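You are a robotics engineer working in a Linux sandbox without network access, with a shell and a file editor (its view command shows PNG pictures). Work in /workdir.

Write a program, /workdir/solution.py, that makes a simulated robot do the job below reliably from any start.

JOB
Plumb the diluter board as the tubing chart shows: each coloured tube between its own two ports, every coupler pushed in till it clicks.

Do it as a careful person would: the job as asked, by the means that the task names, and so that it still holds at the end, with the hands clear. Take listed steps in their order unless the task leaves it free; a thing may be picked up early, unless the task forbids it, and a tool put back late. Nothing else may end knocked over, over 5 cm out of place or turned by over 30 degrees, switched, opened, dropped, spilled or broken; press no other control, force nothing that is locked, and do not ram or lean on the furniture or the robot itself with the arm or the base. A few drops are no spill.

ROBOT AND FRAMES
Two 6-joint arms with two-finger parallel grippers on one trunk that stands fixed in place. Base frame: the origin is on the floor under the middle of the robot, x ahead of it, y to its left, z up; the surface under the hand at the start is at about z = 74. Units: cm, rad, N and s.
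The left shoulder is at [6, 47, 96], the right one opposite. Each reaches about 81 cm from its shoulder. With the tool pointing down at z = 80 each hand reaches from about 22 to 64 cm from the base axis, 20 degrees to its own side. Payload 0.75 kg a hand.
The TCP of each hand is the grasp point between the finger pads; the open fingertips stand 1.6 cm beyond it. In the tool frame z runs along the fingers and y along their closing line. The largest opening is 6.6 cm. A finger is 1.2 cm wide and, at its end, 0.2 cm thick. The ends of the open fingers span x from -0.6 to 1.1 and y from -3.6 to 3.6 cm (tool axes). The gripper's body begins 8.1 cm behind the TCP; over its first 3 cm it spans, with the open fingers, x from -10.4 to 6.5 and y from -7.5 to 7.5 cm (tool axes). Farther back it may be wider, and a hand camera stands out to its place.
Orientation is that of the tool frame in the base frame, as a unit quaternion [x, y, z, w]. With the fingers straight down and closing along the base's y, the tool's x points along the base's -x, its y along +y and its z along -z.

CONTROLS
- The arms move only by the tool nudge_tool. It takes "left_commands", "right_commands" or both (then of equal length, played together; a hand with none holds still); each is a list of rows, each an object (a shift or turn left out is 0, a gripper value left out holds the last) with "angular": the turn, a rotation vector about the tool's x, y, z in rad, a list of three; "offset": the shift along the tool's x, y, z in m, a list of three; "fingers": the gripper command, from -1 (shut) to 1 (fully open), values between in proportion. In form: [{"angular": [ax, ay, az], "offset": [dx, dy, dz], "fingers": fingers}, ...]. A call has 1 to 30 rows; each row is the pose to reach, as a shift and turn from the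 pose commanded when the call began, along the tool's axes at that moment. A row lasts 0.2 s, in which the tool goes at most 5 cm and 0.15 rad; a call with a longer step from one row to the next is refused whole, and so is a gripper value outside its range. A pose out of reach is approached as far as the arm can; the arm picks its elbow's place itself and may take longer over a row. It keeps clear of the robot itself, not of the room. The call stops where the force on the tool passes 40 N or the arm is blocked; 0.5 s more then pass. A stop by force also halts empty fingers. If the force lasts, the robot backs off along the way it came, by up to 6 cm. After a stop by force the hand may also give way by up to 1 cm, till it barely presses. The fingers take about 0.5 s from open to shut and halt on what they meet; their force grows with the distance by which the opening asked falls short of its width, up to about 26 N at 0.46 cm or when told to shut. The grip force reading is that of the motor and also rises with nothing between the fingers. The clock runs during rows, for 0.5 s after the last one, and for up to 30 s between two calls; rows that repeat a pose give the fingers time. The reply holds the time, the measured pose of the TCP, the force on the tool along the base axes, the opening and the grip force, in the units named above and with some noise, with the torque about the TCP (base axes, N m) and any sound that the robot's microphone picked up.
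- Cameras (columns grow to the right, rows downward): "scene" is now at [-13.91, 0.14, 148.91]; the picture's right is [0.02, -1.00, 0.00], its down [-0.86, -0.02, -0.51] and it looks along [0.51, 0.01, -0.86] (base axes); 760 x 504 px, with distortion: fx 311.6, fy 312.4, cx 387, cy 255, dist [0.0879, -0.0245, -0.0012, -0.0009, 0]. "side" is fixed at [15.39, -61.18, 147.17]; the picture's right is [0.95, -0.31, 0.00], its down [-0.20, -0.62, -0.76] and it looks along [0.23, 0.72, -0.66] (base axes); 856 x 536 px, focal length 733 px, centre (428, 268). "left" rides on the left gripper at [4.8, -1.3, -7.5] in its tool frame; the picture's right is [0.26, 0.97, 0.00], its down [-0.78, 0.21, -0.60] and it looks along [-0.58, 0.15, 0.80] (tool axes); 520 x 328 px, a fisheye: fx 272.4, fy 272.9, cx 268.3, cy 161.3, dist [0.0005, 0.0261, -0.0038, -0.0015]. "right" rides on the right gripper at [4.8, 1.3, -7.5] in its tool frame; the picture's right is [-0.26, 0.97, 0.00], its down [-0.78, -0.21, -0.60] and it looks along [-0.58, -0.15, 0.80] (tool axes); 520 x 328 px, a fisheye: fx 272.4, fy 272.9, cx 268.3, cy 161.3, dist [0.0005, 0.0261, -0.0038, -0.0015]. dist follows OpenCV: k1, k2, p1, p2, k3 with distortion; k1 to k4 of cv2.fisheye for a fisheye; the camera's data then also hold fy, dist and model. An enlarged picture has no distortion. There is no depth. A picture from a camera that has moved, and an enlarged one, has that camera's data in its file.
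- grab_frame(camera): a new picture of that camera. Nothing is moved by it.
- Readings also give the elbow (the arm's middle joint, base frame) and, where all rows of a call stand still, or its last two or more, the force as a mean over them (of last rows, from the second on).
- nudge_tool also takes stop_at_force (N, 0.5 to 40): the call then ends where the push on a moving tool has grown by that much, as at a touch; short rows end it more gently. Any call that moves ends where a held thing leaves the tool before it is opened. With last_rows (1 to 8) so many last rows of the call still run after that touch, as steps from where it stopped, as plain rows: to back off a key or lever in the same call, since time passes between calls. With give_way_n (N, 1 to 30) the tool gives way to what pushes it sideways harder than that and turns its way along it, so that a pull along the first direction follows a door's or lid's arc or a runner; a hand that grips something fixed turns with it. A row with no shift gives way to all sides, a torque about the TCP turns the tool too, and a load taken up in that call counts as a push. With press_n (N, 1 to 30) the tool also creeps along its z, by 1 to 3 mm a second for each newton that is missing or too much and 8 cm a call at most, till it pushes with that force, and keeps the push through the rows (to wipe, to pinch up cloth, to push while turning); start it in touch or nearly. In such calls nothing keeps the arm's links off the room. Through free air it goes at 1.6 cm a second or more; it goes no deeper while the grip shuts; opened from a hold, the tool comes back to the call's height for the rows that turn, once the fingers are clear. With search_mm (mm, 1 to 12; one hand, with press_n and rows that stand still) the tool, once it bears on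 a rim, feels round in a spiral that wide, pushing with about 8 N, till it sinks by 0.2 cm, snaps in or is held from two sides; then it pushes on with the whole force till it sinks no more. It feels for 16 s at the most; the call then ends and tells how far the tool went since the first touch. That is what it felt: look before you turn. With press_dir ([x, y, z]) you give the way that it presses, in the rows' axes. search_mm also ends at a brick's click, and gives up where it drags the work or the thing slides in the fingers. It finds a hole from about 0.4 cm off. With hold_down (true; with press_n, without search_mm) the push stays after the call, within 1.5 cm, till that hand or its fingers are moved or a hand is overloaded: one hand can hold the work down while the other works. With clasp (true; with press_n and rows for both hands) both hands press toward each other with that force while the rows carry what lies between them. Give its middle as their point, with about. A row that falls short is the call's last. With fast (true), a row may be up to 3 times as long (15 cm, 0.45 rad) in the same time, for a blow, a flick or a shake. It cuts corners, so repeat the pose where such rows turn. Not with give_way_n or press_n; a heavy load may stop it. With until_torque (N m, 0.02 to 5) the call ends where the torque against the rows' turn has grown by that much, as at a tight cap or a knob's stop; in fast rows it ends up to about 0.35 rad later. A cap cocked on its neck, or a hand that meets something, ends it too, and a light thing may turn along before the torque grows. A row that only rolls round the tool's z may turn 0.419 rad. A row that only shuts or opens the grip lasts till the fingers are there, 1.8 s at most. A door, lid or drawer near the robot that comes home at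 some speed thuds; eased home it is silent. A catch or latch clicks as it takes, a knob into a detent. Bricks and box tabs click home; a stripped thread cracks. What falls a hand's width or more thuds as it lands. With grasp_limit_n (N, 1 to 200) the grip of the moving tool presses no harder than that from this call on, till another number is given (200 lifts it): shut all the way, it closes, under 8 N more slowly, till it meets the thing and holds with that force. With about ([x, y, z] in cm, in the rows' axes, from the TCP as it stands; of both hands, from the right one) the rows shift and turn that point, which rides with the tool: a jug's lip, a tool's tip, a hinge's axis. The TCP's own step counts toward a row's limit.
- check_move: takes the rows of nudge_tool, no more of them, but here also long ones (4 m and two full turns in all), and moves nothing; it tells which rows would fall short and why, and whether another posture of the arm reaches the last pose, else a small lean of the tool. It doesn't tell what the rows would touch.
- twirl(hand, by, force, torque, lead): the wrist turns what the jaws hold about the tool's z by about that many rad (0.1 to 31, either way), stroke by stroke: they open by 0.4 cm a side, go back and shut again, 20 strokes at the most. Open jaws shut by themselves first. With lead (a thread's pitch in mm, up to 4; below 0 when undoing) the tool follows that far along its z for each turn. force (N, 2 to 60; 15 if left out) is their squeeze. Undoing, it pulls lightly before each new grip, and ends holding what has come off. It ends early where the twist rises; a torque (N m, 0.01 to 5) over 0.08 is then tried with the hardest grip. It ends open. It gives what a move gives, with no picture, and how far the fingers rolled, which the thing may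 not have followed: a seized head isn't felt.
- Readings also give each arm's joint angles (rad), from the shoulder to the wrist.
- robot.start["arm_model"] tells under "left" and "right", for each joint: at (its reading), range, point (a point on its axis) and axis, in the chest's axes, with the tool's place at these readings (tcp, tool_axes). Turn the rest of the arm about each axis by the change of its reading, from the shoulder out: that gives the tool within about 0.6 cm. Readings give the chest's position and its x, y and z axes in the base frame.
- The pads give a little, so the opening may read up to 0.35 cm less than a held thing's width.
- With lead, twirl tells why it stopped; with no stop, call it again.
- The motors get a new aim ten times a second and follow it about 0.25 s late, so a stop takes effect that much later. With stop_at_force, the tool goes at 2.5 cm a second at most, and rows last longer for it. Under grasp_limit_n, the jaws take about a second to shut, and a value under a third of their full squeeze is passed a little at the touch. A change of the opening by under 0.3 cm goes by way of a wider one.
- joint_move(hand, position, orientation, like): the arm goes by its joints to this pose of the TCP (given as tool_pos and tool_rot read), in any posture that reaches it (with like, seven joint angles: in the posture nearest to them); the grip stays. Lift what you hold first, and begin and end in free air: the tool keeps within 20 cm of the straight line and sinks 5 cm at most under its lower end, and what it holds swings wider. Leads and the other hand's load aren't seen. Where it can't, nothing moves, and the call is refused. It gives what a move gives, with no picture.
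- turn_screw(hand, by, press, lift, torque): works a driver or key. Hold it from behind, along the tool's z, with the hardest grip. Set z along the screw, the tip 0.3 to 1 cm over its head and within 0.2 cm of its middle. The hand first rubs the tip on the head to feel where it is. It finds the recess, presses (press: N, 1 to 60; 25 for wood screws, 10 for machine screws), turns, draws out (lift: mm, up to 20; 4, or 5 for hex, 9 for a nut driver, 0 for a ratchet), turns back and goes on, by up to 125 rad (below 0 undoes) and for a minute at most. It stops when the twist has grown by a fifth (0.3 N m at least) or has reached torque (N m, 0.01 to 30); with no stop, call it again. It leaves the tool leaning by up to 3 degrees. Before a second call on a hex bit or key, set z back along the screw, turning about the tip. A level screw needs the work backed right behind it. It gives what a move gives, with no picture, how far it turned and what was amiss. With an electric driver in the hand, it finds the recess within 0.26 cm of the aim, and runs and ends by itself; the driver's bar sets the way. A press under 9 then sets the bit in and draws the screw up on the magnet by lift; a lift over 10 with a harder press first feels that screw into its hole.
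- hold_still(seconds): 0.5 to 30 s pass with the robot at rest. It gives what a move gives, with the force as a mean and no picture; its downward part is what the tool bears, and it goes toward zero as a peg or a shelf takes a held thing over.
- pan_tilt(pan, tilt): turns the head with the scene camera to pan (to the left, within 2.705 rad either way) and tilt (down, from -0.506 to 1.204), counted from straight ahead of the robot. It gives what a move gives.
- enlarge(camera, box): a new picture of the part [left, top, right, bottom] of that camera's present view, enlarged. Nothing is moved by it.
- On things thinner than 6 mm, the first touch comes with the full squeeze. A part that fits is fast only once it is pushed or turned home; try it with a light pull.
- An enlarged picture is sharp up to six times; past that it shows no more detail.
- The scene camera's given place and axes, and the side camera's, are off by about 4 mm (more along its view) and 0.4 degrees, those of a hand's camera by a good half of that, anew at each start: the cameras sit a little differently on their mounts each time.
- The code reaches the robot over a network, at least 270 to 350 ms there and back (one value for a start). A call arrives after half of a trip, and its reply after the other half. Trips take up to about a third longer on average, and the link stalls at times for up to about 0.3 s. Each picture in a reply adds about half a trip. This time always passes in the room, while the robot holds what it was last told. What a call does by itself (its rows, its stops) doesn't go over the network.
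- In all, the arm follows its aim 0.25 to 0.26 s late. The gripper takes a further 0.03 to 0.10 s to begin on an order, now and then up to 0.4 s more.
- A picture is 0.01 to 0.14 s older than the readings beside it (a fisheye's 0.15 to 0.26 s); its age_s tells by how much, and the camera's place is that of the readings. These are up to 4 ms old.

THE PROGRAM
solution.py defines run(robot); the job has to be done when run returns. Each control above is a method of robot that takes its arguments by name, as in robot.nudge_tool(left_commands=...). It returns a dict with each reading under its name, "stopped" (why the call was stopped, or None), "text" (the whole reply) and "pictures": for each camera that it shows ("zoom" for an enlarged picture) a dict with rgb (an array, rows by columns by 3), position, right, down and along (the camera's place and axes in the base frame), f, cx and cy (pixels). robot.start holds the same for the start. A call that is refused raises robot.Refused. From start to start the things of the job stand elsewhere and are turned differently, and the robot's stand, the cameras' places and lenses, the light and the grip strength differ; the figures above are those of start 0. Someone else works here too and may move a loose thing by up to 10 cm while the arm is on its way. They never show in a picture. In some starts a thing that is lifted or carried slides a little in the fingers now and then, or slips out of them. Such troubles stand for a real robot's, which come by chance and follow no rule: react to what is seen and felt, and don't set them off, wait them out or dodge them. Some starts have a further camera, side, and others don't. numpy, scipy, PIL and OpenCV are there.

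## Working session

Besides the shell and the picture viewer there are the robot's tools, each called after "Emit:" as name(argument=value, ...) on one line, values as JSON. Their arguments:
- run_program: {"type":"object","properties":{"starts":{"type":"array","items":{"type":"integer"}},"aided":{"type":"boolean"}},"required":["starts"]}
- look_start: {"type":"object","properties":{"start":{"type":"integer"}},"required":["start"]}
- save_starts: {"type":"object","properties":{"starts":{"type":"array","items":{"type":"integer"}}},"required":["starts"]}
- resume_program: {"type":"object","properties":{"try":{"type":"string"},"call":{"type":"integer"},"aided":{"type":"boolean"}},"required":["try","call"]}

Start 0 reads:
t: 0.0
left_tool_pos: [36.06, 20.91, 100.2]
left_tool_rot: [0.001, 1.0, 0.005, -0.007]
left_contact_force: [1.5, 0.2, -0.2]
left_wrist_torque: [-0.01, 0.02, -0.01]
left_grip_width: 6.6
left_finger_force: 0.1
left_joint angles: [0.714, 0.155, 0.0, 1.567, 0.002, 1.436, 0.712]
left_elbow: [13.9, 40.1, 124.71]
right_tool_pos: [28.52, -4.29, 105.66]
right_tool_rot: [-0.003, 1.0, -0.008, -0.004]
right_contact_force: [-0.9, -0.6, -1.0]
right_wrist_torque: [-0.01, -0.01, 0.02]
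right_grip_width: 6.6
right_finger_force: 0.1
right_joint angles: [1.086, 0.482, 0.0, 0.894, 0.0, 1.784, 1.08]
right_elbow: [14.99, -30.0, 119.81]
chest position: [0.0, -0.01, 95.99]
chest axes: [[1.0, 0.0004, 0.0], [-0.0004, 1.0, 0.0], [0.0, 0.0, 1.0]]
head pan, tilt: [0.021, 1.038]
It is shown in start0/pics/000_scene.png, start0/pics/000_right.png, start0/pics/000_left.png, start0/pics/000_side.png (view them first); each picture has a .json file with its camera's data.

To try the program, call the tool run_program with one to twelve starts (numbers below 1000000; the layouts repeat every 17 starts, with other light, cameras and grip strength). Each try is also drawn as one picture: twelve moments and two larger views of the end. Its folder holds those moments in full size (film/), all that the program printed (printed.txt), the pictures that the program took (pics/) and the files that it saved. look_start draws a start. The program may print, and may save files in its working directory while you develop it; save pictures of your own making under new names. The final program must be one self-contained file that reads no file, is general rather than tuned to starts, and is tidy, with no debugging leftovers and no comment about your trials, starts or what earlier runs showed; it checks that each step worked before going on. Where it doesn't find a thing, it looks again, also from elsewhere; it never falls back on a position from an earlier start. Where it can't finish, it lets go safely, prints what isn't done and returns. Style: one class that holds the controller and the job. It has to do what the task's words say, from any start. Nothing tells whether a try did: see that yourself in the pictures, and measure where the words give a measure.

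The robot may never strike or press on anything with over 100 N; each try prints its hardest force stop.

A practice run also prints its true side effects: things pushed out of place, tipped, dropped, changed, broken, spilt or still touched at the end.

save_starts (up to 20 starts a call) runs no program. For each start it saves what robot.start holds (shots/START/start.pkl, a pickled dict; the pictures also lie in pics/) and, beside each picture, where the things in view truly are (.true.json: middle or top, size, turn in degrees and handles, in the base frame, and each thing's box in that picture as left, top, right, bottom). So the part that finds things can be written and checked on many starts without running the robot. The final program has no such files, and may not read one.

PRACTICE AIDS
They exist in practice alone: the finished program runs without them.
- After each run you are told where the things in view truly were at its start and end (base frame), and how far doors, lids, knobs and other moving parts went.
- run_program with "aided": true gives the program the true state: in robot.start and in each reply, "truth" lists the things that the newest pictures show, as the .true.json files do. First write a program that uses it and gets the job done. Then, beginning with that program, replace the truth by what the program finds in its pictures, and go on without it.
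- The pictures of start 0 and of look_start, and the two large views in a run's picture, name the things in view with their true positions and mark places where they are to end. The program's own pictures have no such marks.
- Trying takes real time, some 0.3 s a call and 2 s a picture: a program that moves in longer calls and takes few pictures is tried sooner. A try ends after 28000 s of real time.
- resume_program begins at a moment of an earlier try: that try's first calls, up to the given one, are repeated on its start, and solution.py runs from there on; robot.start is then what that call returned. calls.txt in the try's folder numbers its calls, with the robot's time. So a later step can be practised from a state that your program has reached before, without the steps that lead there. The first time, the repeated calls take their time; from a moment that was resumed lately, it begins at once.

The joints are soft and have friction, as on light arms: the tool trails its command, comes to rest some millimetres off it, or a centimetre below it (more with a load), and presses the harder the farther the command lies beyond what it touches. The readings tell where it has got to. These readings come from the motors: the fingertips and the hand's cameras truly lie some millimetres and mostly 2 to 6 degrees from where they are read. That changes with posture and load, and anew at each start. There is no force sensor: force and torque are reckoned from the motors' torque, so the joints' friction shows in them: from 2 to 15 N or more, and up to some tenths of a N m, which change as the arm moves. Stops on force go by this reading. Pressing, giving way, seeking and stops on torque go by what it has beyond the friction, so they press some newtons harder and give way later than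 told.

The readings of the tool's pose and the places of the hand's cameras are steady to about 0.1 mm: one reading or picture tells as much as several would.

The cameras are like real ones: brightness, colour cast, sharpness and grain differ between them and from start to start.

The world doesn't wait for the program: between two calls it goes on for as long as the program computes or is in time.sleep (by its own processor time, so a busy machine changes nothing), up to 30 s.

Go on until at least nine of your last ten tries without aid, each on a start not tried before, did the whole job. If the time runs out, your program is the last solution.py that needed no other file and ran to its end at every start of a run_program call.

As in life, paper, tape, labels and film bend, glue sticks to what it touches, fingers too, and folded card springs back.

```bash
cd /workdir; ls -laR . | head -60; for f in start0/pics/*.json; do echo $f; cat $f; echo; done; nproc; free -g; python3 -V; pip list 2>/dev/null
```

```text
.:
total 16
drwxr-xr-x  4 agent agent 4096 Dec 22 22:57 .
drwxr-xr-x 22 root  root  4096 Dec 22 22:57 ..
drwxr-xr-x  2 agent agent 4096 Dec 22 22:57 pics
drwxr-xr-x  3 agent agent 4096 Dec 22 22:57 start0

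./pics:
total 8
drwxr-xr-x 2 agent agent 4096 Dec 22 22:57 .
drwxr-xr-x 4 agent agent 4096 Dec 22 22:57 ..

./start0:
total 12
drwxr-xr-x 3 agent agent 4096 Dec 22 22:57 .
drwxr-xr-x 4 agent agent 4096 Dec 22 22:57 ..
drwxr-xr-x 2 agent agent 4096 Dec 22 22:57 pics

./start0/pics:
total 1740
drwxr-xr-x 2 agent agent   4096 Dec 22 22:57 .
drwxr-xr-x 3 agent agent   4096 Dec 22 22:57 ..
-rw-r--r-- 1 agent agent    271 Jan  1  1970 000_left.json
-rw-r--r-- 1 agent agent 243020 Jan  1  1970 000_left.png
-rw-r--r-- 1 agent agent    271 Jan  1  1970 000_right.json
-rw-r--r-- 1 agent agent 229654 Jan  1  1970 000_right.png
-rw-r--r-- 1 agent agent    276 Jan  1  1970 000_scene.json
-rw-r--r-- 1 agent agent 569681 Jan  1  1970 000_scene.png
-rw-r--r-- 1 agent agent    195 Jan  1  1970 000_side.json
-rw-r--r-- 1 agent agent 701587 Jan  1  1970 000_side.png
start0/pics/000_left.json
{"position": [31.49, 19.53, 107.7], "right": [-0.2551, 0.9668, 0.0142], "down": [0.7842, 0.1983, 0.588], "along": [0.5657, 0.1612, -0.8087], "f": 272.4, "cx": 268.3, "cy": 161.3, "fy": 272.9, "dist": [0.0005, 0.0261, -0.0038, -0.0015], "model": "fisheye", "age_s": 0.244}
start0/pics/000_right.json
{"position": [23.83, -2.99, 113.19], "right": [0.2507, 0.9679, -0.0158], "down": [0.7818, -0.1928, 0.593], "along": [0.571, -0.161, -0.805], "f": 272.4, "cx": 268.3, "cy": 161.3, "fy": 272.9, "dist": [0.0005, 0.0261, -0.0038, -0.0015], "model": "fisheye", "age_s": 0.184}
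start0/pics/000_scene.json
{"position": [-13.91, 0.14, 148.91], "right": [0.0215, -0.9998, 0.0], "down": [-0.8614, -0.0186, -0.5075], "along": [0.5074, 0.0109, -0.8616], "f": 311.6, "cx": 387.0, "cy": 255.0, "fy": 312.4, "dist": [0.0879, -0.0245, -0.0012, -0.0009, 0], "model": "radial", "age_s": 0.021}
start0/pics/000_side.json
{"position": [15.39, -61.18, 147.17], "right": [0.952, -0.3062, 0.0], "down": [-0.2006, -0.6236, -0.7555], "along": [0.2313, 0.7192, -0.6551], "f": 732.8, "cx": 428.0, "cy": 268.0, "age_s": 0.06}
2
               total        used        free      shared  buff/cache   available
Mem:               3           0           3           0           0           3
Swap:              0           0           0
Python 3.13.15
```

View /workdir/start0/pics/000_scene.png

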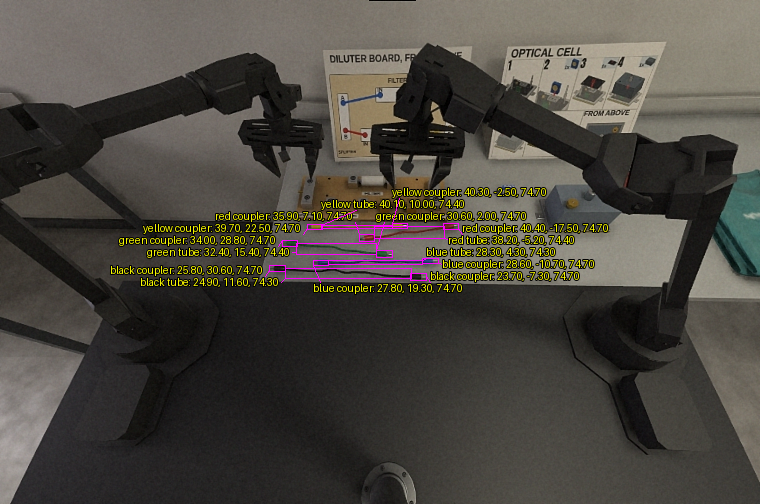

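View /workdir/start0/pics/000_side.png

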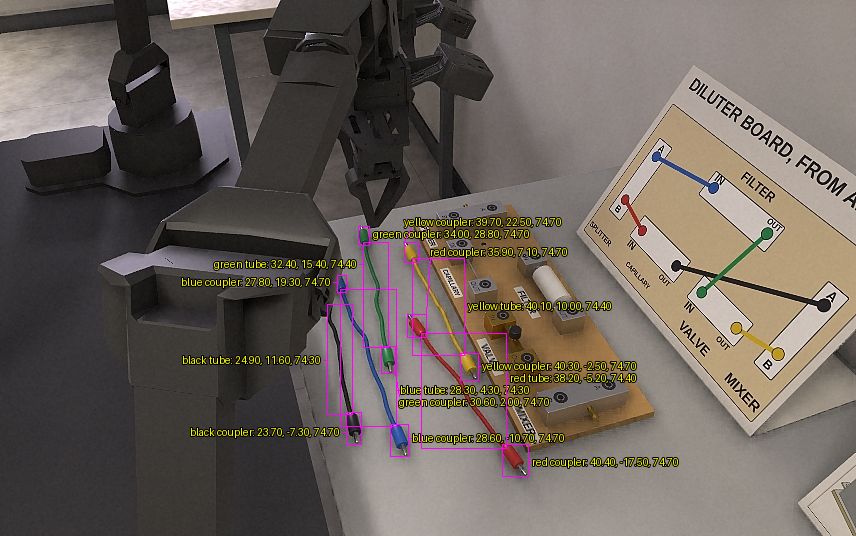

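View /workdir/start0/pics/000_left.png

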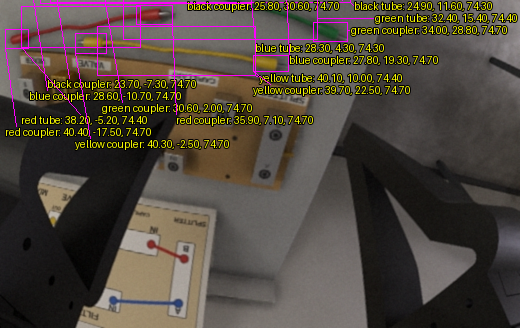

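View /workdir/start0/pics/000_right.png

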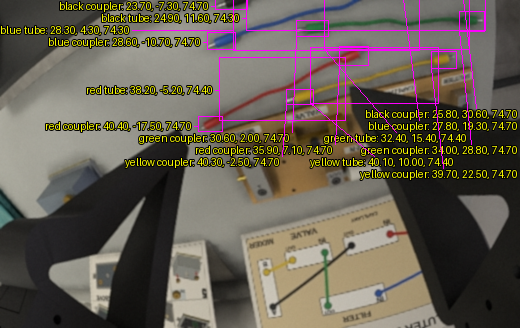

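Emit:
save_starts(starts=[0,1,2,3,4,5,6,7,8,9,10,11,12,13,14,15,16])

```text
shots/0: start.pkl, pics/000_scene.true.json, pics/000_right.true.json, pics/000_left.true.json, pics/000_side.true.json
shots/1: start.pkl, pics/000_scene.true.json, pics/000_right.true.json, pics/000_left.true.json, pics/000_side.true.json
shots/2: start.pkl, pics/000_scene.true.json, pics/000_right.true.json, pics/000_left.true.json, pics/000_side.true.json
shots/3: start.pkl, pics/000_scene.true.json, pics/000_right.true.json, pics/000_left.true.json, pics/000_side.true.json
shots/4: start.pkl, pics/000_scene.true.json, pics/000_right.true.json, pics/000_left.true.json, pics/000_side.true.json
shots/5: start.pkl, pics/000_scene.true.json, pics/000_right.true.json, pics/000_left.true.json, pics/000_side.true.json
shots/6: start.pkl, pics/000_scene.true.json, pics/000_right.true.json, pics/000_left.true.json, pics/000_side.true.json
shots/7: start.pkl, pics/000_scene.true.json, pics/000_right.true.json, pics/000_left.true.json, pics/000_side.true.json
shots/8: start.pkl, pics/000_scene.true.json, pics/000_right.true.json, pics/000_left.true.json, pics/000_side.true.json
shots/9: start.pkl, pics/000_scene.true.json, pics/000_right.true.json, pics/000_left.true.json, pics/000_side.true.json
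shots/10: start.pkl, pics/000_scene.true.json, pics/000_right.true.json, pics/000_left.true.json, pics/000_side.true.json
shots/11: start.pkl, pics/000_scene.true.json, pics/000_right.true.json, pics/000_left.true.json, pics/000_side.true.json
shots/12: start.pkl, pics/000_scene.true.json, pics/000_right.true.json, pics/000_left.true.json, pics/000_side.true.json
shots/13: start.pkl, pics/000_scene.true.json, pics/000_right.true.json, pics/000_left.true.json, pics/000_side.true.json
shots/14: start.pkl, pics/000_scene.true.json, pics/000_right.true.json, pics/000_left.true.json, pics/000_side.true.json
shots/15: start.pkl, pics/000_scene.true.json, pics/000_right.true.json, pics/000_left.true.json, pics/000_side.true.json
shots/16: start.pkl, pics/000_scene.true.json, pics/000_right.true.json, pics/000_left.true.json, pics/000_side.true.json
```

```bash
cd /workdir; ls -R shots/0; cat shots/0/pics/000_scene.true.json; echo; python3 -c "
import pickle
d=pickle.load(open('shots/0/start.pkl','rb'))
for k,v in d.items():
    if k=='pictures':
        for c,p in v.items(): print(c,{a:(b.shape if hasattr(b,'shape') else b) for a,b in p.items()})
    else: print(k,':',v)
"; python3 -c "import cv2,scipy,numpy;print(cv2.__version__,scipy.__version__,numpy.__version__)"; python3 -c "import matplotlib"
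```

```text
shots/0:
pics
start.pkl

shots/0/pics:
000_left.json
000_left.png
000_left.true.json
000_right.json
000_right.png
000_right.true.json
000_scene.json
000_scene.png
000_scene.true.json
000_side.json
000_side.png
000_side.true.json
{"time_s": 0.0, "things": [{"name": "black tube", "centre": [24.9, 11.6, 74.3], "corners": [[23.9, -5.3, 74.7], [23.9, -5.3, 74.7], [25.7, 28.6, 74.7], [25.7, 28.6, 74.7]], "top_z": 74.7, "box": [285, 268, 411, 278]}, {"name": "black coupler", "centre": [25.8, 30.6, 74.7], "size": [1.5, 1.5, 4.2], "yaw": -3.0, "tilt": 90, "foot_top_z": [73.7, 75.7], "box": [269, 265, 285, 271]}, {"name": "black coupler", "centre": [23.7, -7.3, 74.7], "size": [1.5, 1.5, 4.2], "yaw": -3.0, "tilt": 90, "foot_top_z": [73.7, 75.7], "box": [410, 273, 426, 280]}, {"name": "blue tube", "centre": [28.3, 4.3, 74.3], "corners": [[27.9, 17.3, 74.7], [28.5, -8.7, 74.7], [28.5, -8.7, 74.7], [27.9, 17.3, 74.7]], "top_z": 74.7, "box": [328, 260, 422, 264]}, {"name": "blue coupler", "centre": [27.8, 19.3, 74.7], "size": [1.5, 1.5, 4.2], "yaw": 1.0, "tilt": 90, "foot_top_z": [73.7, 75.7], "box": [313, 260, 328, 265]}, {"name": "blue coupler", "centre": [28.6, -10.7, 74.7], "size": [1.5, 1.5, 4.2], "yaw": 1.0, "tilt": 90, "foot_top_z": [73.7, 75.7], "box": [422, 258, 438, 263]}, {"name": "green tube", "centre": [32.4, 15.4, 74.4], "corners": [[30.9, 3.9, 74.7], [30.9, 3.9, 74.7], [33.7, 26.8, 74.7], [33.7, 26.8, 74.7]], "top_z": 74.7, "box": [296, 243, 376, 254]}, {"name": "green coupler", "centre": [34.0, 28.8, 74.7], "size": [1.5, 1.5, 4.2], "yaw": -7.0, "tilt": 90, "foot_top_z": [73.7, 75.7], "box": [282, 240, 297, 246]}, {"name": "green coupler", "centre": [30.6, 2.0, 74.7], "size": [1.5, 1.5, 4.2], "yaw": -7.0, "tilt": 90, "foot_top_z": [73.7, 75.7], "box": [376,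 250, 392, 257]}, {"name": "red tube", "centre": [38.2, -5.2, 74.4], "corners": [[36.3, 5.1, 74.7], [40.0, -15.5, 74.7], [40.0, -15.5, 74.7], [36.3, 5.1, 74.7]], "top_z": 74.7, "box": [374, 226, 444, 238]}, {"name": "red coupler", "centre": [35.9, 7.1, 74.7], "size": [1.5, 1.5, 4.2], "yaw": 10.0, "tilt": 90, "foot_top_z": [73.7, 75.7], "box": [359, 234, 374, 241]}, {"name": "red coupler", "centre": [40.4, -17.5, 74.7], "size": [1.5, 1.5, 4.2], "yaw": 10.0, "tilt": 90, "foot_top_z": [73.7, 75.7], "box": [443, 223, 458, 229]}, {"name": "yellow tube", "centre": [40.1, 10.0, 74.4], "corners": [[39.8, 20.5, 74.7], [40.3, -0.5, 74.7], [40.3, -0.5, 74.7], [39.8, 20.5, 74.7]], "top_z": 74.7, "box": [321, 225, 392, 228]}, {"name": "yellow coupler", "centre": [39.7, 22.5, 74.7], "size": [1.5, 1.5, 4.2], "yaw": 1.0, "tilt": 90, "foot_top_z": [73.7, 75.7], "box": [307, 224, 322, 229]}, {"name": "yellow coupler", "centre": [40.3, -2.5, 74.7], "size": [1.5, 1.5, 4.2], "yaw": 1.0, "tilt": 90, "foot_top_z": [73.7, 75.7], "box": [392, 223, 407, 228]}]}
stopped : None
text : t: 0.0
left_tool_pos: [36.06, 20.91, 100.2]
left_tool_rot: [0.001, 1.0, 0.005, -0.007]
left_contact_force: [1.5, 0.2, -0.2]
left_wrist_torque: [-0.01, 0.02, -0.01]
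left_grip_width: 6.6
left_finger_force: 0.1
left_joint angles: [0.714, 0.155, 0.0, 1.567, 0.002, 1.436, 0.712]
left_elbow: [13.9, 40.1, 124.71]
right_tool_pos: [28.52, -4.29, 105.66]
right_tool_rot: [-0.003, 1.0, -0.008, -0.004]
right_contact_force: [-0.9, -0.6, -1.0]
right_wrist_torque: [-0.01, -0.01, 0.02]
right_grip_width: 6.6
right_finger_force: 0.1
right_joint angles: [1.086, 0.482, 0.0, 0.894, 0.0, 1.784, 1.08]
right_elbow: [14.99, -30.0, 119.81]
chest position: [0.0, -0.01, 95.99]
chest axes: [[1.0, 0.0004, 0.0], [-0.0004, 1.0, 0.0], [0.0, 0.0, 1.0]]
head pan, tilt: [0.021, 1.038]
t : 0.0
left_tool_pos : [36.06, 20.91, 100.2]
left_tool_rot : [0.001, 1.0, 0.005, -0.007]
left_contact_force : [1.5, 0.2, -0.2]
left_wrist_torque : [-0.01, 0.02, -0.01]
left_grip_width : 6.6
left_finger_force : 0.1
left_joint angles : [0.714, 0.155, 0.0, 1.567, 0.002, 1.436, 0.712]
left_elbow : [13.9, 40.1, 124.71]
right_tool_pos : [28.52, -4.29, 105.66]
right_tool_rot : [-0.003, 1.0, -0.008, -0.004]
right_contact_force : [-0.9, -0.6, -1.0]
right_wrist_torque : [-0.01, -0.01, 0.02]
right_grip_width : 6.6
right_finger_force : 0.1
right_joint angles : [1.086, 0.482, 0.0, 0.894, 0.0, 1.784, 1.08]
right_elbow : [14.99, -30.0, 119.81]
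chest position : [0.0, -0.01, 95.99]
chest axes : [[1.0, 0.0004, 0.0], [-0.0004, 1.0, 0.0], [0.0, 0.0, 1.0]]
head pan, tilt : [0.021, 1.038]
scene {'position': (3,), 'right': (3,), 'down': (3,), 'along': (3,), 'f': 311.6, 'cx': 387.0, 'cy': 255.0, 'fy': 312.4, 'dist': (5,), 'model': 'radial', 'age_s': 0.021, 'rgb': (504, 760, 3)}
right {'position': (3,), 'right': (3,), 'down': (3,), 'along': (3,), 'f': 272.4, 'cx': 268.3, 'cy': 161.3, 'fy': 272.9, 'dist': (4,), 'model': 'fisheye', 'age_s': 0.184, 'rgb': (328, 520, 3)}
left {'position': (3,), 'right': (3,), 'down': (3,), 'along': (3,), 'f': 272.4, 'cx': 268.3, 'cy': 161.3, 'fy': 272.9, 'dist': (4,), 'model': 'fisheye', 'age_s': 0.244, 'rgb': (328, 520, 3)}
side {'position': (3,), 'right': (3,), 'down': (3,), 'along': (3,), 'f': 732.8, 'cx': 428.0, 'cy': 268.0, 'age_s': 0.06, 'rgb': (536, 856, 3)}
arm_model : {'left': {'at': [0.71419, 0.15551, 0.00017, 1.56713, 0.00157, 1.43676, 0.71157], 'range': [[-3.05433, 3.05433], [-1.81514, 1.22173], [0.0, 0.0], [0.03491, 3.10669], [-3.05433, 3.05433], [-1.8326, 2.19911], [-3.05433, 3.05433]], 'point': [[6.0, 47.0, -4.8], [6.0, 47.0, 0.0], [6.0, 47.0, 0.0], [13.96, 40.1, 28.72], [28.89, 27.15, 25.69], [36.36, 20.68, 24.18], [36.21, 20.79, 13.71]], 'axis': [[0.0, 0.0, -1.0], [0.655, 0.7556, 0.0], [0.0, 0.0, 0.0], [0.655, 0.7556, 0.0], [-0.7469, 0.6475, 0.1513], [0.6548, 0.7558, -0.0016], [0.0144, -0.0105, 0.9998]], 'slides': [False, False, False, False, False, False, False], 'tcp': [36.08, 20.89, 4.21], 'tool_axes': [[-0.9999, 0.0016, 0.0137], [0.0017, 0.9999, 0.0104], [-0.0136, 0.0105, -0.9999]]}, 'right': {'at': [1.08559, 0.48206, 0.0, 0.89343, 0.0007, 1.78355, 1.08036], 'range': [[-3.05433, 3.05433], [-1.81514, 1.22173], [0.0, 0.0], [0.03491, 3.10669], [-3.05433, 3.05433], [-1.8326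, 2.19911], [-3.05433, 3.05433]], 'point': [[6.0, -47.0, -4.81], [6.0, -47.0, 0.0], [6.0, -47.0, 0.0], [14.95, -30.03, 23.82], [24.1, -12.68, 27.7], [28.67, -4.0, 29.65], [28.58, -4.16, 19.17]], 'axis': [[0.0, 0.0, 1.0], [-0.8846, 0.4664, 0.0], [0.0, 0.0, 0.0], [-0.8846, 0.4664, 0.0], [0.4575, 0.8677, 0.1942], [-0.8846, 0.4663, 0.0006], [-0.0086, -0.015, -0.9999]], 'slides': [False, False, False, False, False, False, False], 'tcp': [28.51, -4.3, 9.67], 'tool_axes': [[-1.0, -0.0045, 0.0079], [-0.0046, 0.9999, -0.015], [-0.0078, -0.015, -0.9999]]}}
4.12.0 1.16.1 2.3.5Traceback (most recent call last):
  File "<string>", line 1, in <module>
    import matplotlib
ModuleNotFoundError: No module named 'matplotlib'
```

```bash
cd /workdir; mkdir -p dev view; cat > dev/m.py <<'E'
import sys,cv2,numpy as np
def montage(fs,out,cols,scale=1,crop=None):
    ims=[]
    for f in fs:
        im=cv2.imread(f) if isinstance(f,str) else f
        if crop: im=im[crop[1]:crop[3],crop[0]:crop[2]]
        im=cv2.resize(im,None,fx=scale,fy=scale,interpolation=cv2.INTER_CUBIC if scale>1 else cv2.INTER_AREA)
        ims.append(im)
    h=max(i.shape[0] for i in ims);w=max(i.shape[1] for i in ims)
    rows=(len(ims)+cols-1)//cols
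    M=np.zeros((rows*h,cols*w,3),np.uint8)
    for k,i in enumerate(ims):
        M[k//cols*h:k//cols*h+i.shape[0],k%cols*w:k%cols*w+i.shape[1]]=i
    cv2.imwrite(out,M)
E
python3 -c "
import sys;sys.path.insert(0,'dev')
from m import *
montage([f'shots/{i}/pics/000_side.png' for i in range(9)],'view/a.png',3,0.7)
montage([f'shots/{i}/pics/000_scene.png' for i in range(9)],'view/b.png',3,1.4,(180,0,620,330))
"
python3 - <<'E'
import json,pickle
for s in range(17):
    d=pickle.load(open(f'/workdir/shots/{s}/start.pkl','rb'))
    T={}
    for c in ['scene','side','left','right']:
        for t in json.load(open(f'/workdir/shots/{s}/pics/000_{c}.true.json'))['things']:
            T[(t['name'],tuple(t['centre']))]=t
    print(s,d['left_tool_pos'],d['right_tool_pos'],d['head pan, tilt'],d['chest position'],list(d['pictures']))
    for col in ['black','blue','green','red','yellow']:
        print('    ',col,[k[1] for k in T if k[0]==col+' coupler'],end='')
    print([k for k in T if k[0].split()[0] not in ['black','blue','green','red','yellow']])
E
```

```text
0 [36.06, 20.91, 100.2] [28.52, -4.29, 105.66] [0.021, 1.038] [0.0, -0.01, 95.99] ['scene', 'right', 'left', 'side']
     black [(25.8, 30.6, 74.7), (23.7, -7.3, 74.7)]     blue [(27.8, 19.3, 74.7), (28.6, -10.7, 74.7)]     green [(34.0, 28.8, 74.7), (30.6, 2.0, 74.7)]     red [(35.9, 7.1, 74.7), (40.4, -17.5, 74.7)]     yellow [(39.7, 22.5, 74.7), (40.3, -2.5, 74.7)][]
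1 [31.96, 14.96, 103.1] [33.4, -11.21, 101.98] [-0.037, 0.827] [0.0, -0.0, 96.0] ['scene', 'right', 'left', 'side']
     black [(29.5, 13.4, 74.7), (31.9, -24.6, 74.7)]     blue [(33.2, 13.6, 74.7), (32.6, -16.4, 74.7)]     green [(37.4, 19.4, 74.7), (36.4, -7.6, 74.7)]     red [(39.1, 6.2, 74.7), (37.5, -18.7, 74.7)]     yellow [(44.5, 23.6, 74.7), (42.5, -1.3, 74.7)][]
2 [33.86, 9.62, 100.84] [35.1, -22.63, 103.52] [-0.173, 0.89] [-0.01, 0.01, 96.01] ['scene', 'right', 'left', 'side']
     black [(29.1, 20.6, 74.7), (23.9, -17.0, 74.7)]     blue [(29.2, 5.0, 74.7), (28.2, -25.0, 74.7)]     green [(30.3, 11.6, 74.7), (32.9, -15.3, 74.7)]     red [(36.3, 2.9, 74.7), (34.0, -22.0, 74.7)]     yellow [(37.1, 12.3, 74.7), (40.7, -12.5, 74.7)][('crusted mirror', (52.5, -45.0, 76.0))]
3 [31.88, 15.35, 106.65] [27.39, -9.15, 105.53] [0.202, 1.07] [-0.02, 0.02, 95.98] ['scene', 'right', 'left', 'side']
     black [(28.1, 26.2, 74.7), (28.7, -11.8, 74.7)]     blue [(33.8, 10.8, 74.7), (30.8, -19.1, 74.7)]     green [(38.8, 23.6, 74.7), (37.2, -3.3, 74.7)]     red [(42.3, -1.2, 74.7), (43.7, -26.1, 74.7)]     yellow [(43.8, 9.5, 74.7), (37.3, -14.6, 74.7)][]
4 [26.4, 11.77, 106.8] [33.7, -10.37, 99.56] [0.197, 1.021] [0.02, 0.0, 96.0] ['scene', 'right', 'left', 'side']
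     black [(23.7, 17.9, 74.7), (22.8, -20.1, 74.7)]     blue [(27.3, 11.5, 74.7), (30.5, -18.4, 74.7)]     green [(28.0, 19.2, 74.7), (32.1, -7.5, 74.7)]     red [(35.4, 7.1, 74.7), (37.5, -17.8, 74.7)]     yellow [(41.4, 20.8, 74.7), (38.6, -4.1, 74.7)][('tubing chart', (70.1, -10.0, 87.3))]
5 [39.16, 14.09, 96.96] [33.08, -12.32, 105.58] [-0.126, 1.066] [0.0, -0.01, 95.99] ['scene', 'right', 'left', 'side']
     black [(30.6, 20.5, 74.7), (29.0, -17.4, 74.7)]     blue [(33.0, 4.2, 74.7), (40.2, -25.0, 74.7)]     green [(35.3, 24.2, 74.7), (36.1, -2.8, 74.7)]     red [(40.8, 7.6, 74.7), (40.2, -17.4, 74.7)]     yellow [(41.4, 21.3, 74.7), (45.1, -3.4, 74.7)][]
6 [31.09, 16.83, 109.29] [34.8, -5.16, 96.9] [0.216, 0.908] [-0.0, 0.01, 96.02] ['scene', 'right', 'left', 'side']
     black [(22.3, 17.4, 74.7), (22.8, -20.6, 74.7)]     blue [(26.2, 16.4, 74.7), (29.6, -13.4, 74.7)]     green [(33.3, 28.8, 74.7), (31.3, 1.9, 74.7)]     red [(36.4, 12.9, 74.7), (36.6, -12.1, 74.7)]     yellow [(39.5, 28.7, 74.7), (38.4, 3.7, 74.7)][('crusted mirror', (52.5, -35.0, 76.0))]
7 [30.92, 17.23, 108.79] [33.48, -11.04, 99.41] [-0.241, 0.911] [0.02, 0.0, 95.99] ['scene', 'right', 'left', 'side']
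     black [(24.9, 18.8, 74.7), (24.5, -19.2, 74.7)]     blue [(41.3, 2.3, 74.7), (39.1, -27.6, 74.7)]     green [(39.1, 24.3, 74.7), (29.3, -0.9, 74.7)]     red [(35.8, 3.0, 74.7), (34.5, -22.0, 74.7)]     yellow [(31.7, 23.8, 74.7), (37.9, -0.4, 74.7)][('crusted mirror', (52.5, -40.0, 76.0))]
8 [38.82, 15.12, 97.02] [30.21, -18.37, 109.56] [0.087, 1.018] [-0.0, 0.01, 95.99] ['scene', 'right', 'left', 'side']
     black [(29.1, 12.3, 74.7), (27.7, -25.7, 74.7)]     blue [(32.5, 2.2, 74.7), (37.7, -27.4, 74.7)]     green [(44.3, 19.8, 74.7), (36.6, -6.1, 74.7)]     red [(36.4, 4.3, 74.7), (44.8, -19.2, 74.7)]     yellow [(40.1, 12.2, 74.7), (46.0, -12.1, 74.7)][]
9 [33.48, 25.06, 108.24] [27.89, -7.21, 104.8] [0.323, 0.908] [-0.01, -0.0, 96.0] ['scene', 'right', 'left', 'side']
     black [(29.2, 25.5, 74.7), (29.1, -12.5, 74.7)]     blue [(31.9, 14.3, 74.7), (33.8, -15.7, 74.7)]     green [(38.1, 23.7, 74.7), (36.5, -3.2, 74.7)]     red [(39.4, 7.6, 74.7), (44.3, -16.9, 74.7)]     yellow [(42.2, 21.6, 74.7), (46.2, -3.1, 74.7)][]
10 [31.63, 15.68, 104.77] [26.87, -10.53, 107.45] [-0.047, 0.857] [0.01, 0.01, 95.99] ['scene', 'right', 'left', 'side']
     black [(28.2, 16.7, 74.7), (27.7, -21.3, 74.7)]     blue [(32.6, 17.4, 74.7), (32.0, -12.6, 74.7)]     green [(41.3, 24.0, 74.7), (37.4, -2.7, 74.7)]     red [(40.6, 4.9, 74.7), (39.7, -20.0, 74.7)]     yellow [(44.7, 15.2, 74.7), (44.5, -9.8, 74.7)][]
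11 [38.19, 16.63, 97.02] [32.02, -14.84, 103.14] [-0.073, 1.065] [-0.01, 0.01, 95.99] ['scene', 'right', 'left', 'side']
     black [(46.1, 8.5, 74.7), (38.4, -28.7, 74.7)]     blue [(32.4, 4.6, 74.7), (27.8, -25.1, 74.7)]     green [(35.2, 14.8, 74.7), (36.3, -12.2, 74.7)]     red [(41.1, 4.1, 74.7), (37.3, -20.6, 74.7)]     yellow [(42.4, 16.3, 74.7), (46.3, -8.4, 74.7)][('crusted mirror', (57.5, -40.0, 76.0))]
12 [42.3, 24.26, 100.32] [33.16, -11.99, 103.51] [-0.267, 0.942] [0.01, 0.0, 96.0] ['scene', 'right', 'left', 'side']
     black [(28.4, 11.5, 74.7), (30.2, -26.5, 74.7)]     blue [(32.8, 13.0, 74.7), (34.4, -16.9, 74.7)]     green [(36.9, 17.4, 74.7), (36.9, -9.6, 74.7)]     red [(40.6, 0.8, 74.7), (46.2, -23.6, 74.7)]     yellow [(43.0, 20.1, 74.7), (44.7, -4.8, 74.7)][('tubing chart', (77.1, 2.2, 87.3))]
13 [34.51, 7.08, 99.24] [34.87, -22.99, 106.02] [-0.166, 0.808] [-0.01, -0.01, 96.02] ['scene', 'right', 'left', 'side']
     black [(23.9, -0.3, 74.7), (34.1, -36.9, 74.7)]     blue [(29.7, -0.7, 74.7), (25.6, -30.2, 74.7)]     green [(32.5, 14.9, 74.7), (31.3, -12.0, 74.7)]     red [(34.5, 3.5, 74.7), (33.2, -21.5, 74.7)]     yellow [(40.3, 2.1, 74.7), (40.8, -22.9, 74.7)][('crusted mirror', (52.5, -50.0, 76.0))]
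14 [34.29, 8.27, 103.06] [35.86, -21.24, 104.49] [0.171, 1.04] [-0.01, -0.01, 96.01] ['scene', 'right', 'left', 'side']
     black [(23.3, 13.9, 74.7), (24.6, -24.1, 74.7)]     blue [(29.2, 6.6, 74.7), (28.2, -23.4, 74.7)]     green [(33.3, 17.6, 74.7), (30.5, -9.2, 74.7)]     red [(34.8, 7.8, 74.7), (32.3, -17.1, 74.7)]     yellow [(38.9, 4.5, 74.7), (40.6, -20.4, 74.7)][('crusted mirror', (52.5, -45.0, 76.0))]
15 [32.41, 14.07, 104.23] [37.31, -18.58, 100.46] [-0.187, 1.019] [0.01, -0.01, 96.01] ['scene', 'right', 'left', 'side']
     black [(31.1, 18.8, 74.7), (27.4, -19.0, 74.7)]     blue [(32.3, 7.9, 74.7), (34.5, -22.0, 74.7)]     green [(35.4, 17.7, 74.7), (37.2, -9.3, 74.7)]     red [(41.0, 8.9, 74.7), (40.8, -16.1, 74.7)]     yellow [(42.4, 25.7, 74.7), (45.6, 0.9, 74.7)][('crusted mirror', (57.5, -40.0, 76.0))]
16 [33.4, 11.29, 102.41] [31.28, -16.36, 109.43] [-0.037, 0.843] [0.01, 0.0, 96.01] ['scene', 'right', 'left', 'side']
     black [(24.5, 15.0, 74.7), (24.5, -23.0, 74.7)]     blue [(27.2, 1.3, 74.7), (27.9, -28.7, 74.7)]     green [(28.7, 16.1, 74.7), (31.4, -10.8, 74.7)]     red [(34.3, 3.0, 74.7), (38.6, -21.6, 74.7)]     yellow [(38.8, 16.1, 74.7), (38.4, -8.9, 74.7)][]
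```

View /workdir/view/a.png

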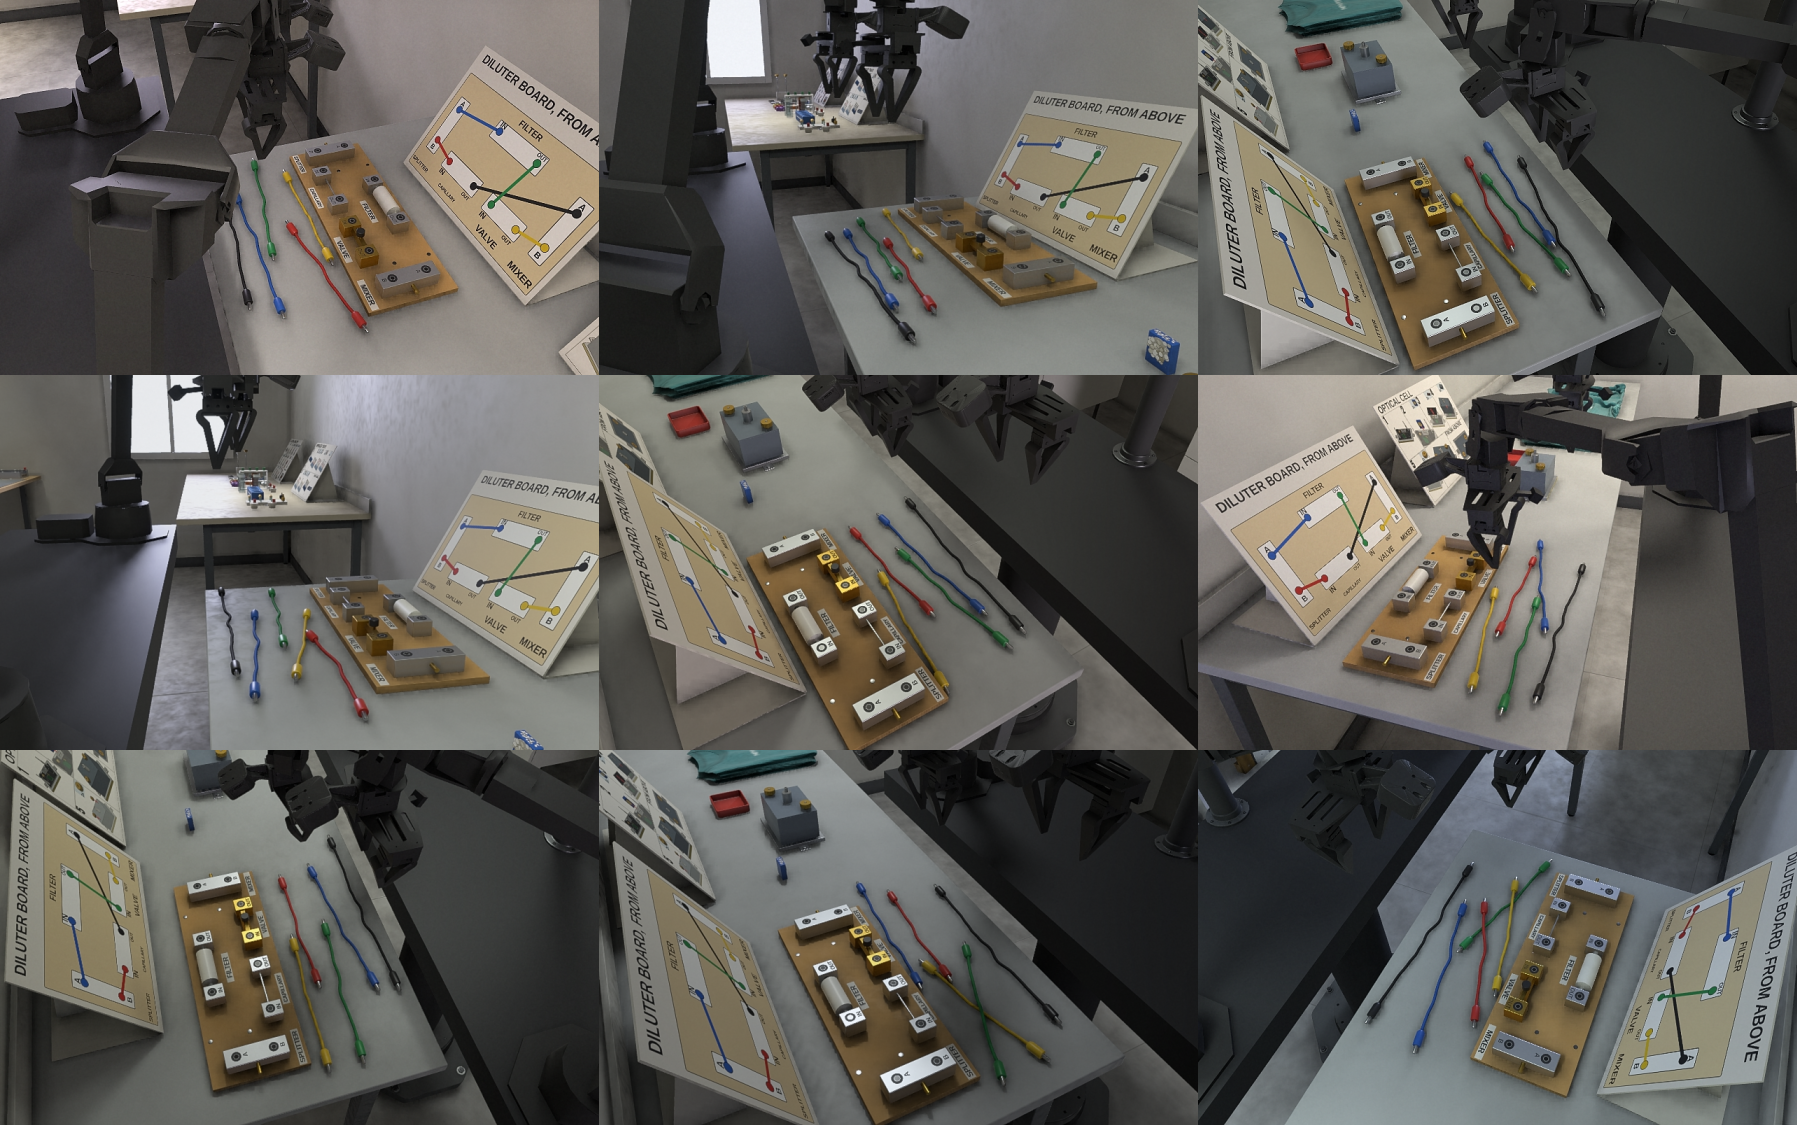

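View /workdir/view/b.png

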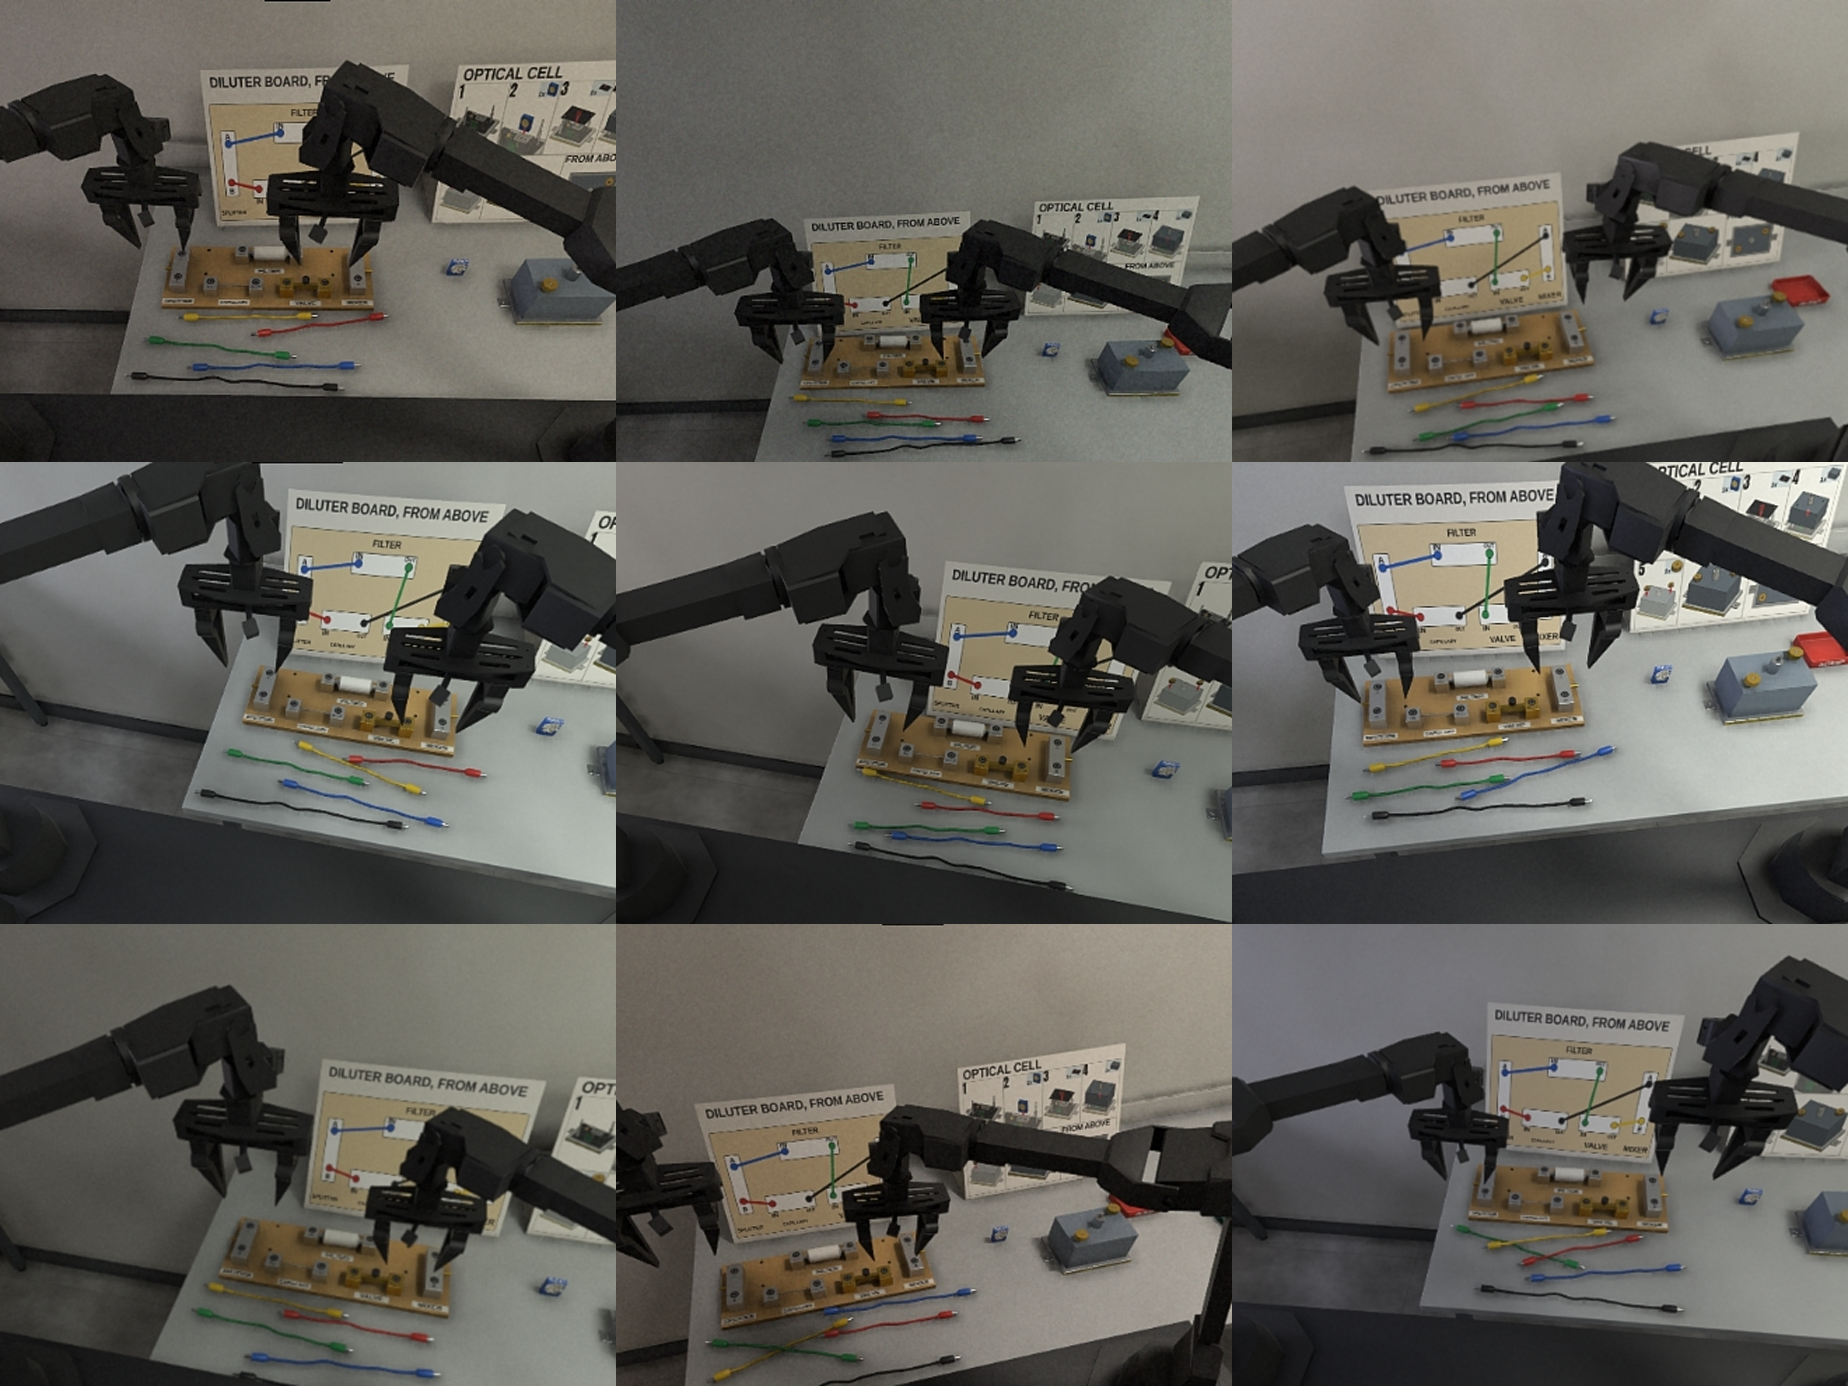

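```bash
cd /workdir; python3 -c "
import sys;sys.path.insert(0,'dev')
from m import *
montage([f'shots/{i}/pics/000_side.png' for i in range(9,17)],'view/a.png',3,0.7)
montage([f'shots/{i}/pics/000_side.png' for i in [2]],'view/b.png',1,3.2,(180,180,640,536))
"
python3 - <<'E'
import json,pickle
for s in range(17):
    for c in ['scene','side','left','right']:
        for t in json.load(open(f'/workdir/shots/{s}/pics/000_{c}.true.json'))['things']:
            if t['name'].split()[0] not in ['black','blue','green','red','yellow','crusted']: print(s,c,t)
E
```

```text
4 scene {'name': 'tubing chart', 'centre': [70.1, -10.0, 87.3], 'size': [42.0, 19.3, 26.5], 'yaw': -90.0, 'tilt': 0, 'foot_top_z': [74.0, 100.5], 'box': [402, 66, 578, 200]}
4 side {'name': 'tubing chart', 'centre': [70.1, -10.0, 87.3], 'size': [42.0, 19.3, 26.5], 'yaw': -90.0, 'tilt': 0, 'foot_top_z': [74.0, 100.5], 'box': [0, 108, 297, 536]}
4 left {'name': 'tubing chart', 'centre': [70.1, -10.0, 87.3], 'size': [42.0, 19.3, 26.5], 'yaw': -90.0, 'tilt': 0, 'foot_top_z': [74.0, 100.5], 'box': [37, 180, 210, 350]}
4 right {'name': 'tubing chart', 'centre': [70.1, -10.0, 87.3], 'size': [42.0, 19.3, 26.5], 'yaw': -90.0, 'tilt': 0, 'foot_top_z': [74.0, 100.5], 'box': [208, 177, 517, 391]}
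12 scene {'name': 'tubing chart', 'centre': [77.1, 2.2, 87.3], 'size': [42.0, 19.3, 26.5], 'yaw': -84.0, 'tilt': 0, 'foot_top_z': [74.0, 100.5], 'box': [174, 56, 368, 212]}
12 side {'name': 'tubing chart', 'centre': [77.1, 2.2, 87.3], 'size': [42.0, 19.3, 26.5], 'yaw': -84.0, 'tilt': 0, 'foot_top_z': [74.0, 100.5], 'box': [562, 64, 856, 403]}
12 left {'name': 'tubing chart', 'centre': [77.1, 2.2, 87.3], 'size': [42.0, 19.3, 26.5], 'yaw': -84.0, 'tilt': 0, 'foot_top_z': [74.0, 100.5], 'box': [58, 160, 228, 361]}
12 right {'name': 'tubing chart', 'centre': [77.1, 2.2, 87.3], 'size': [42.0, 19.3, 26.5], 'yaw': -84.0, 'tilt': 0, 'foot_top_z': [74.0, 100.5], 'box': [266, 190, 480, 379]}
```

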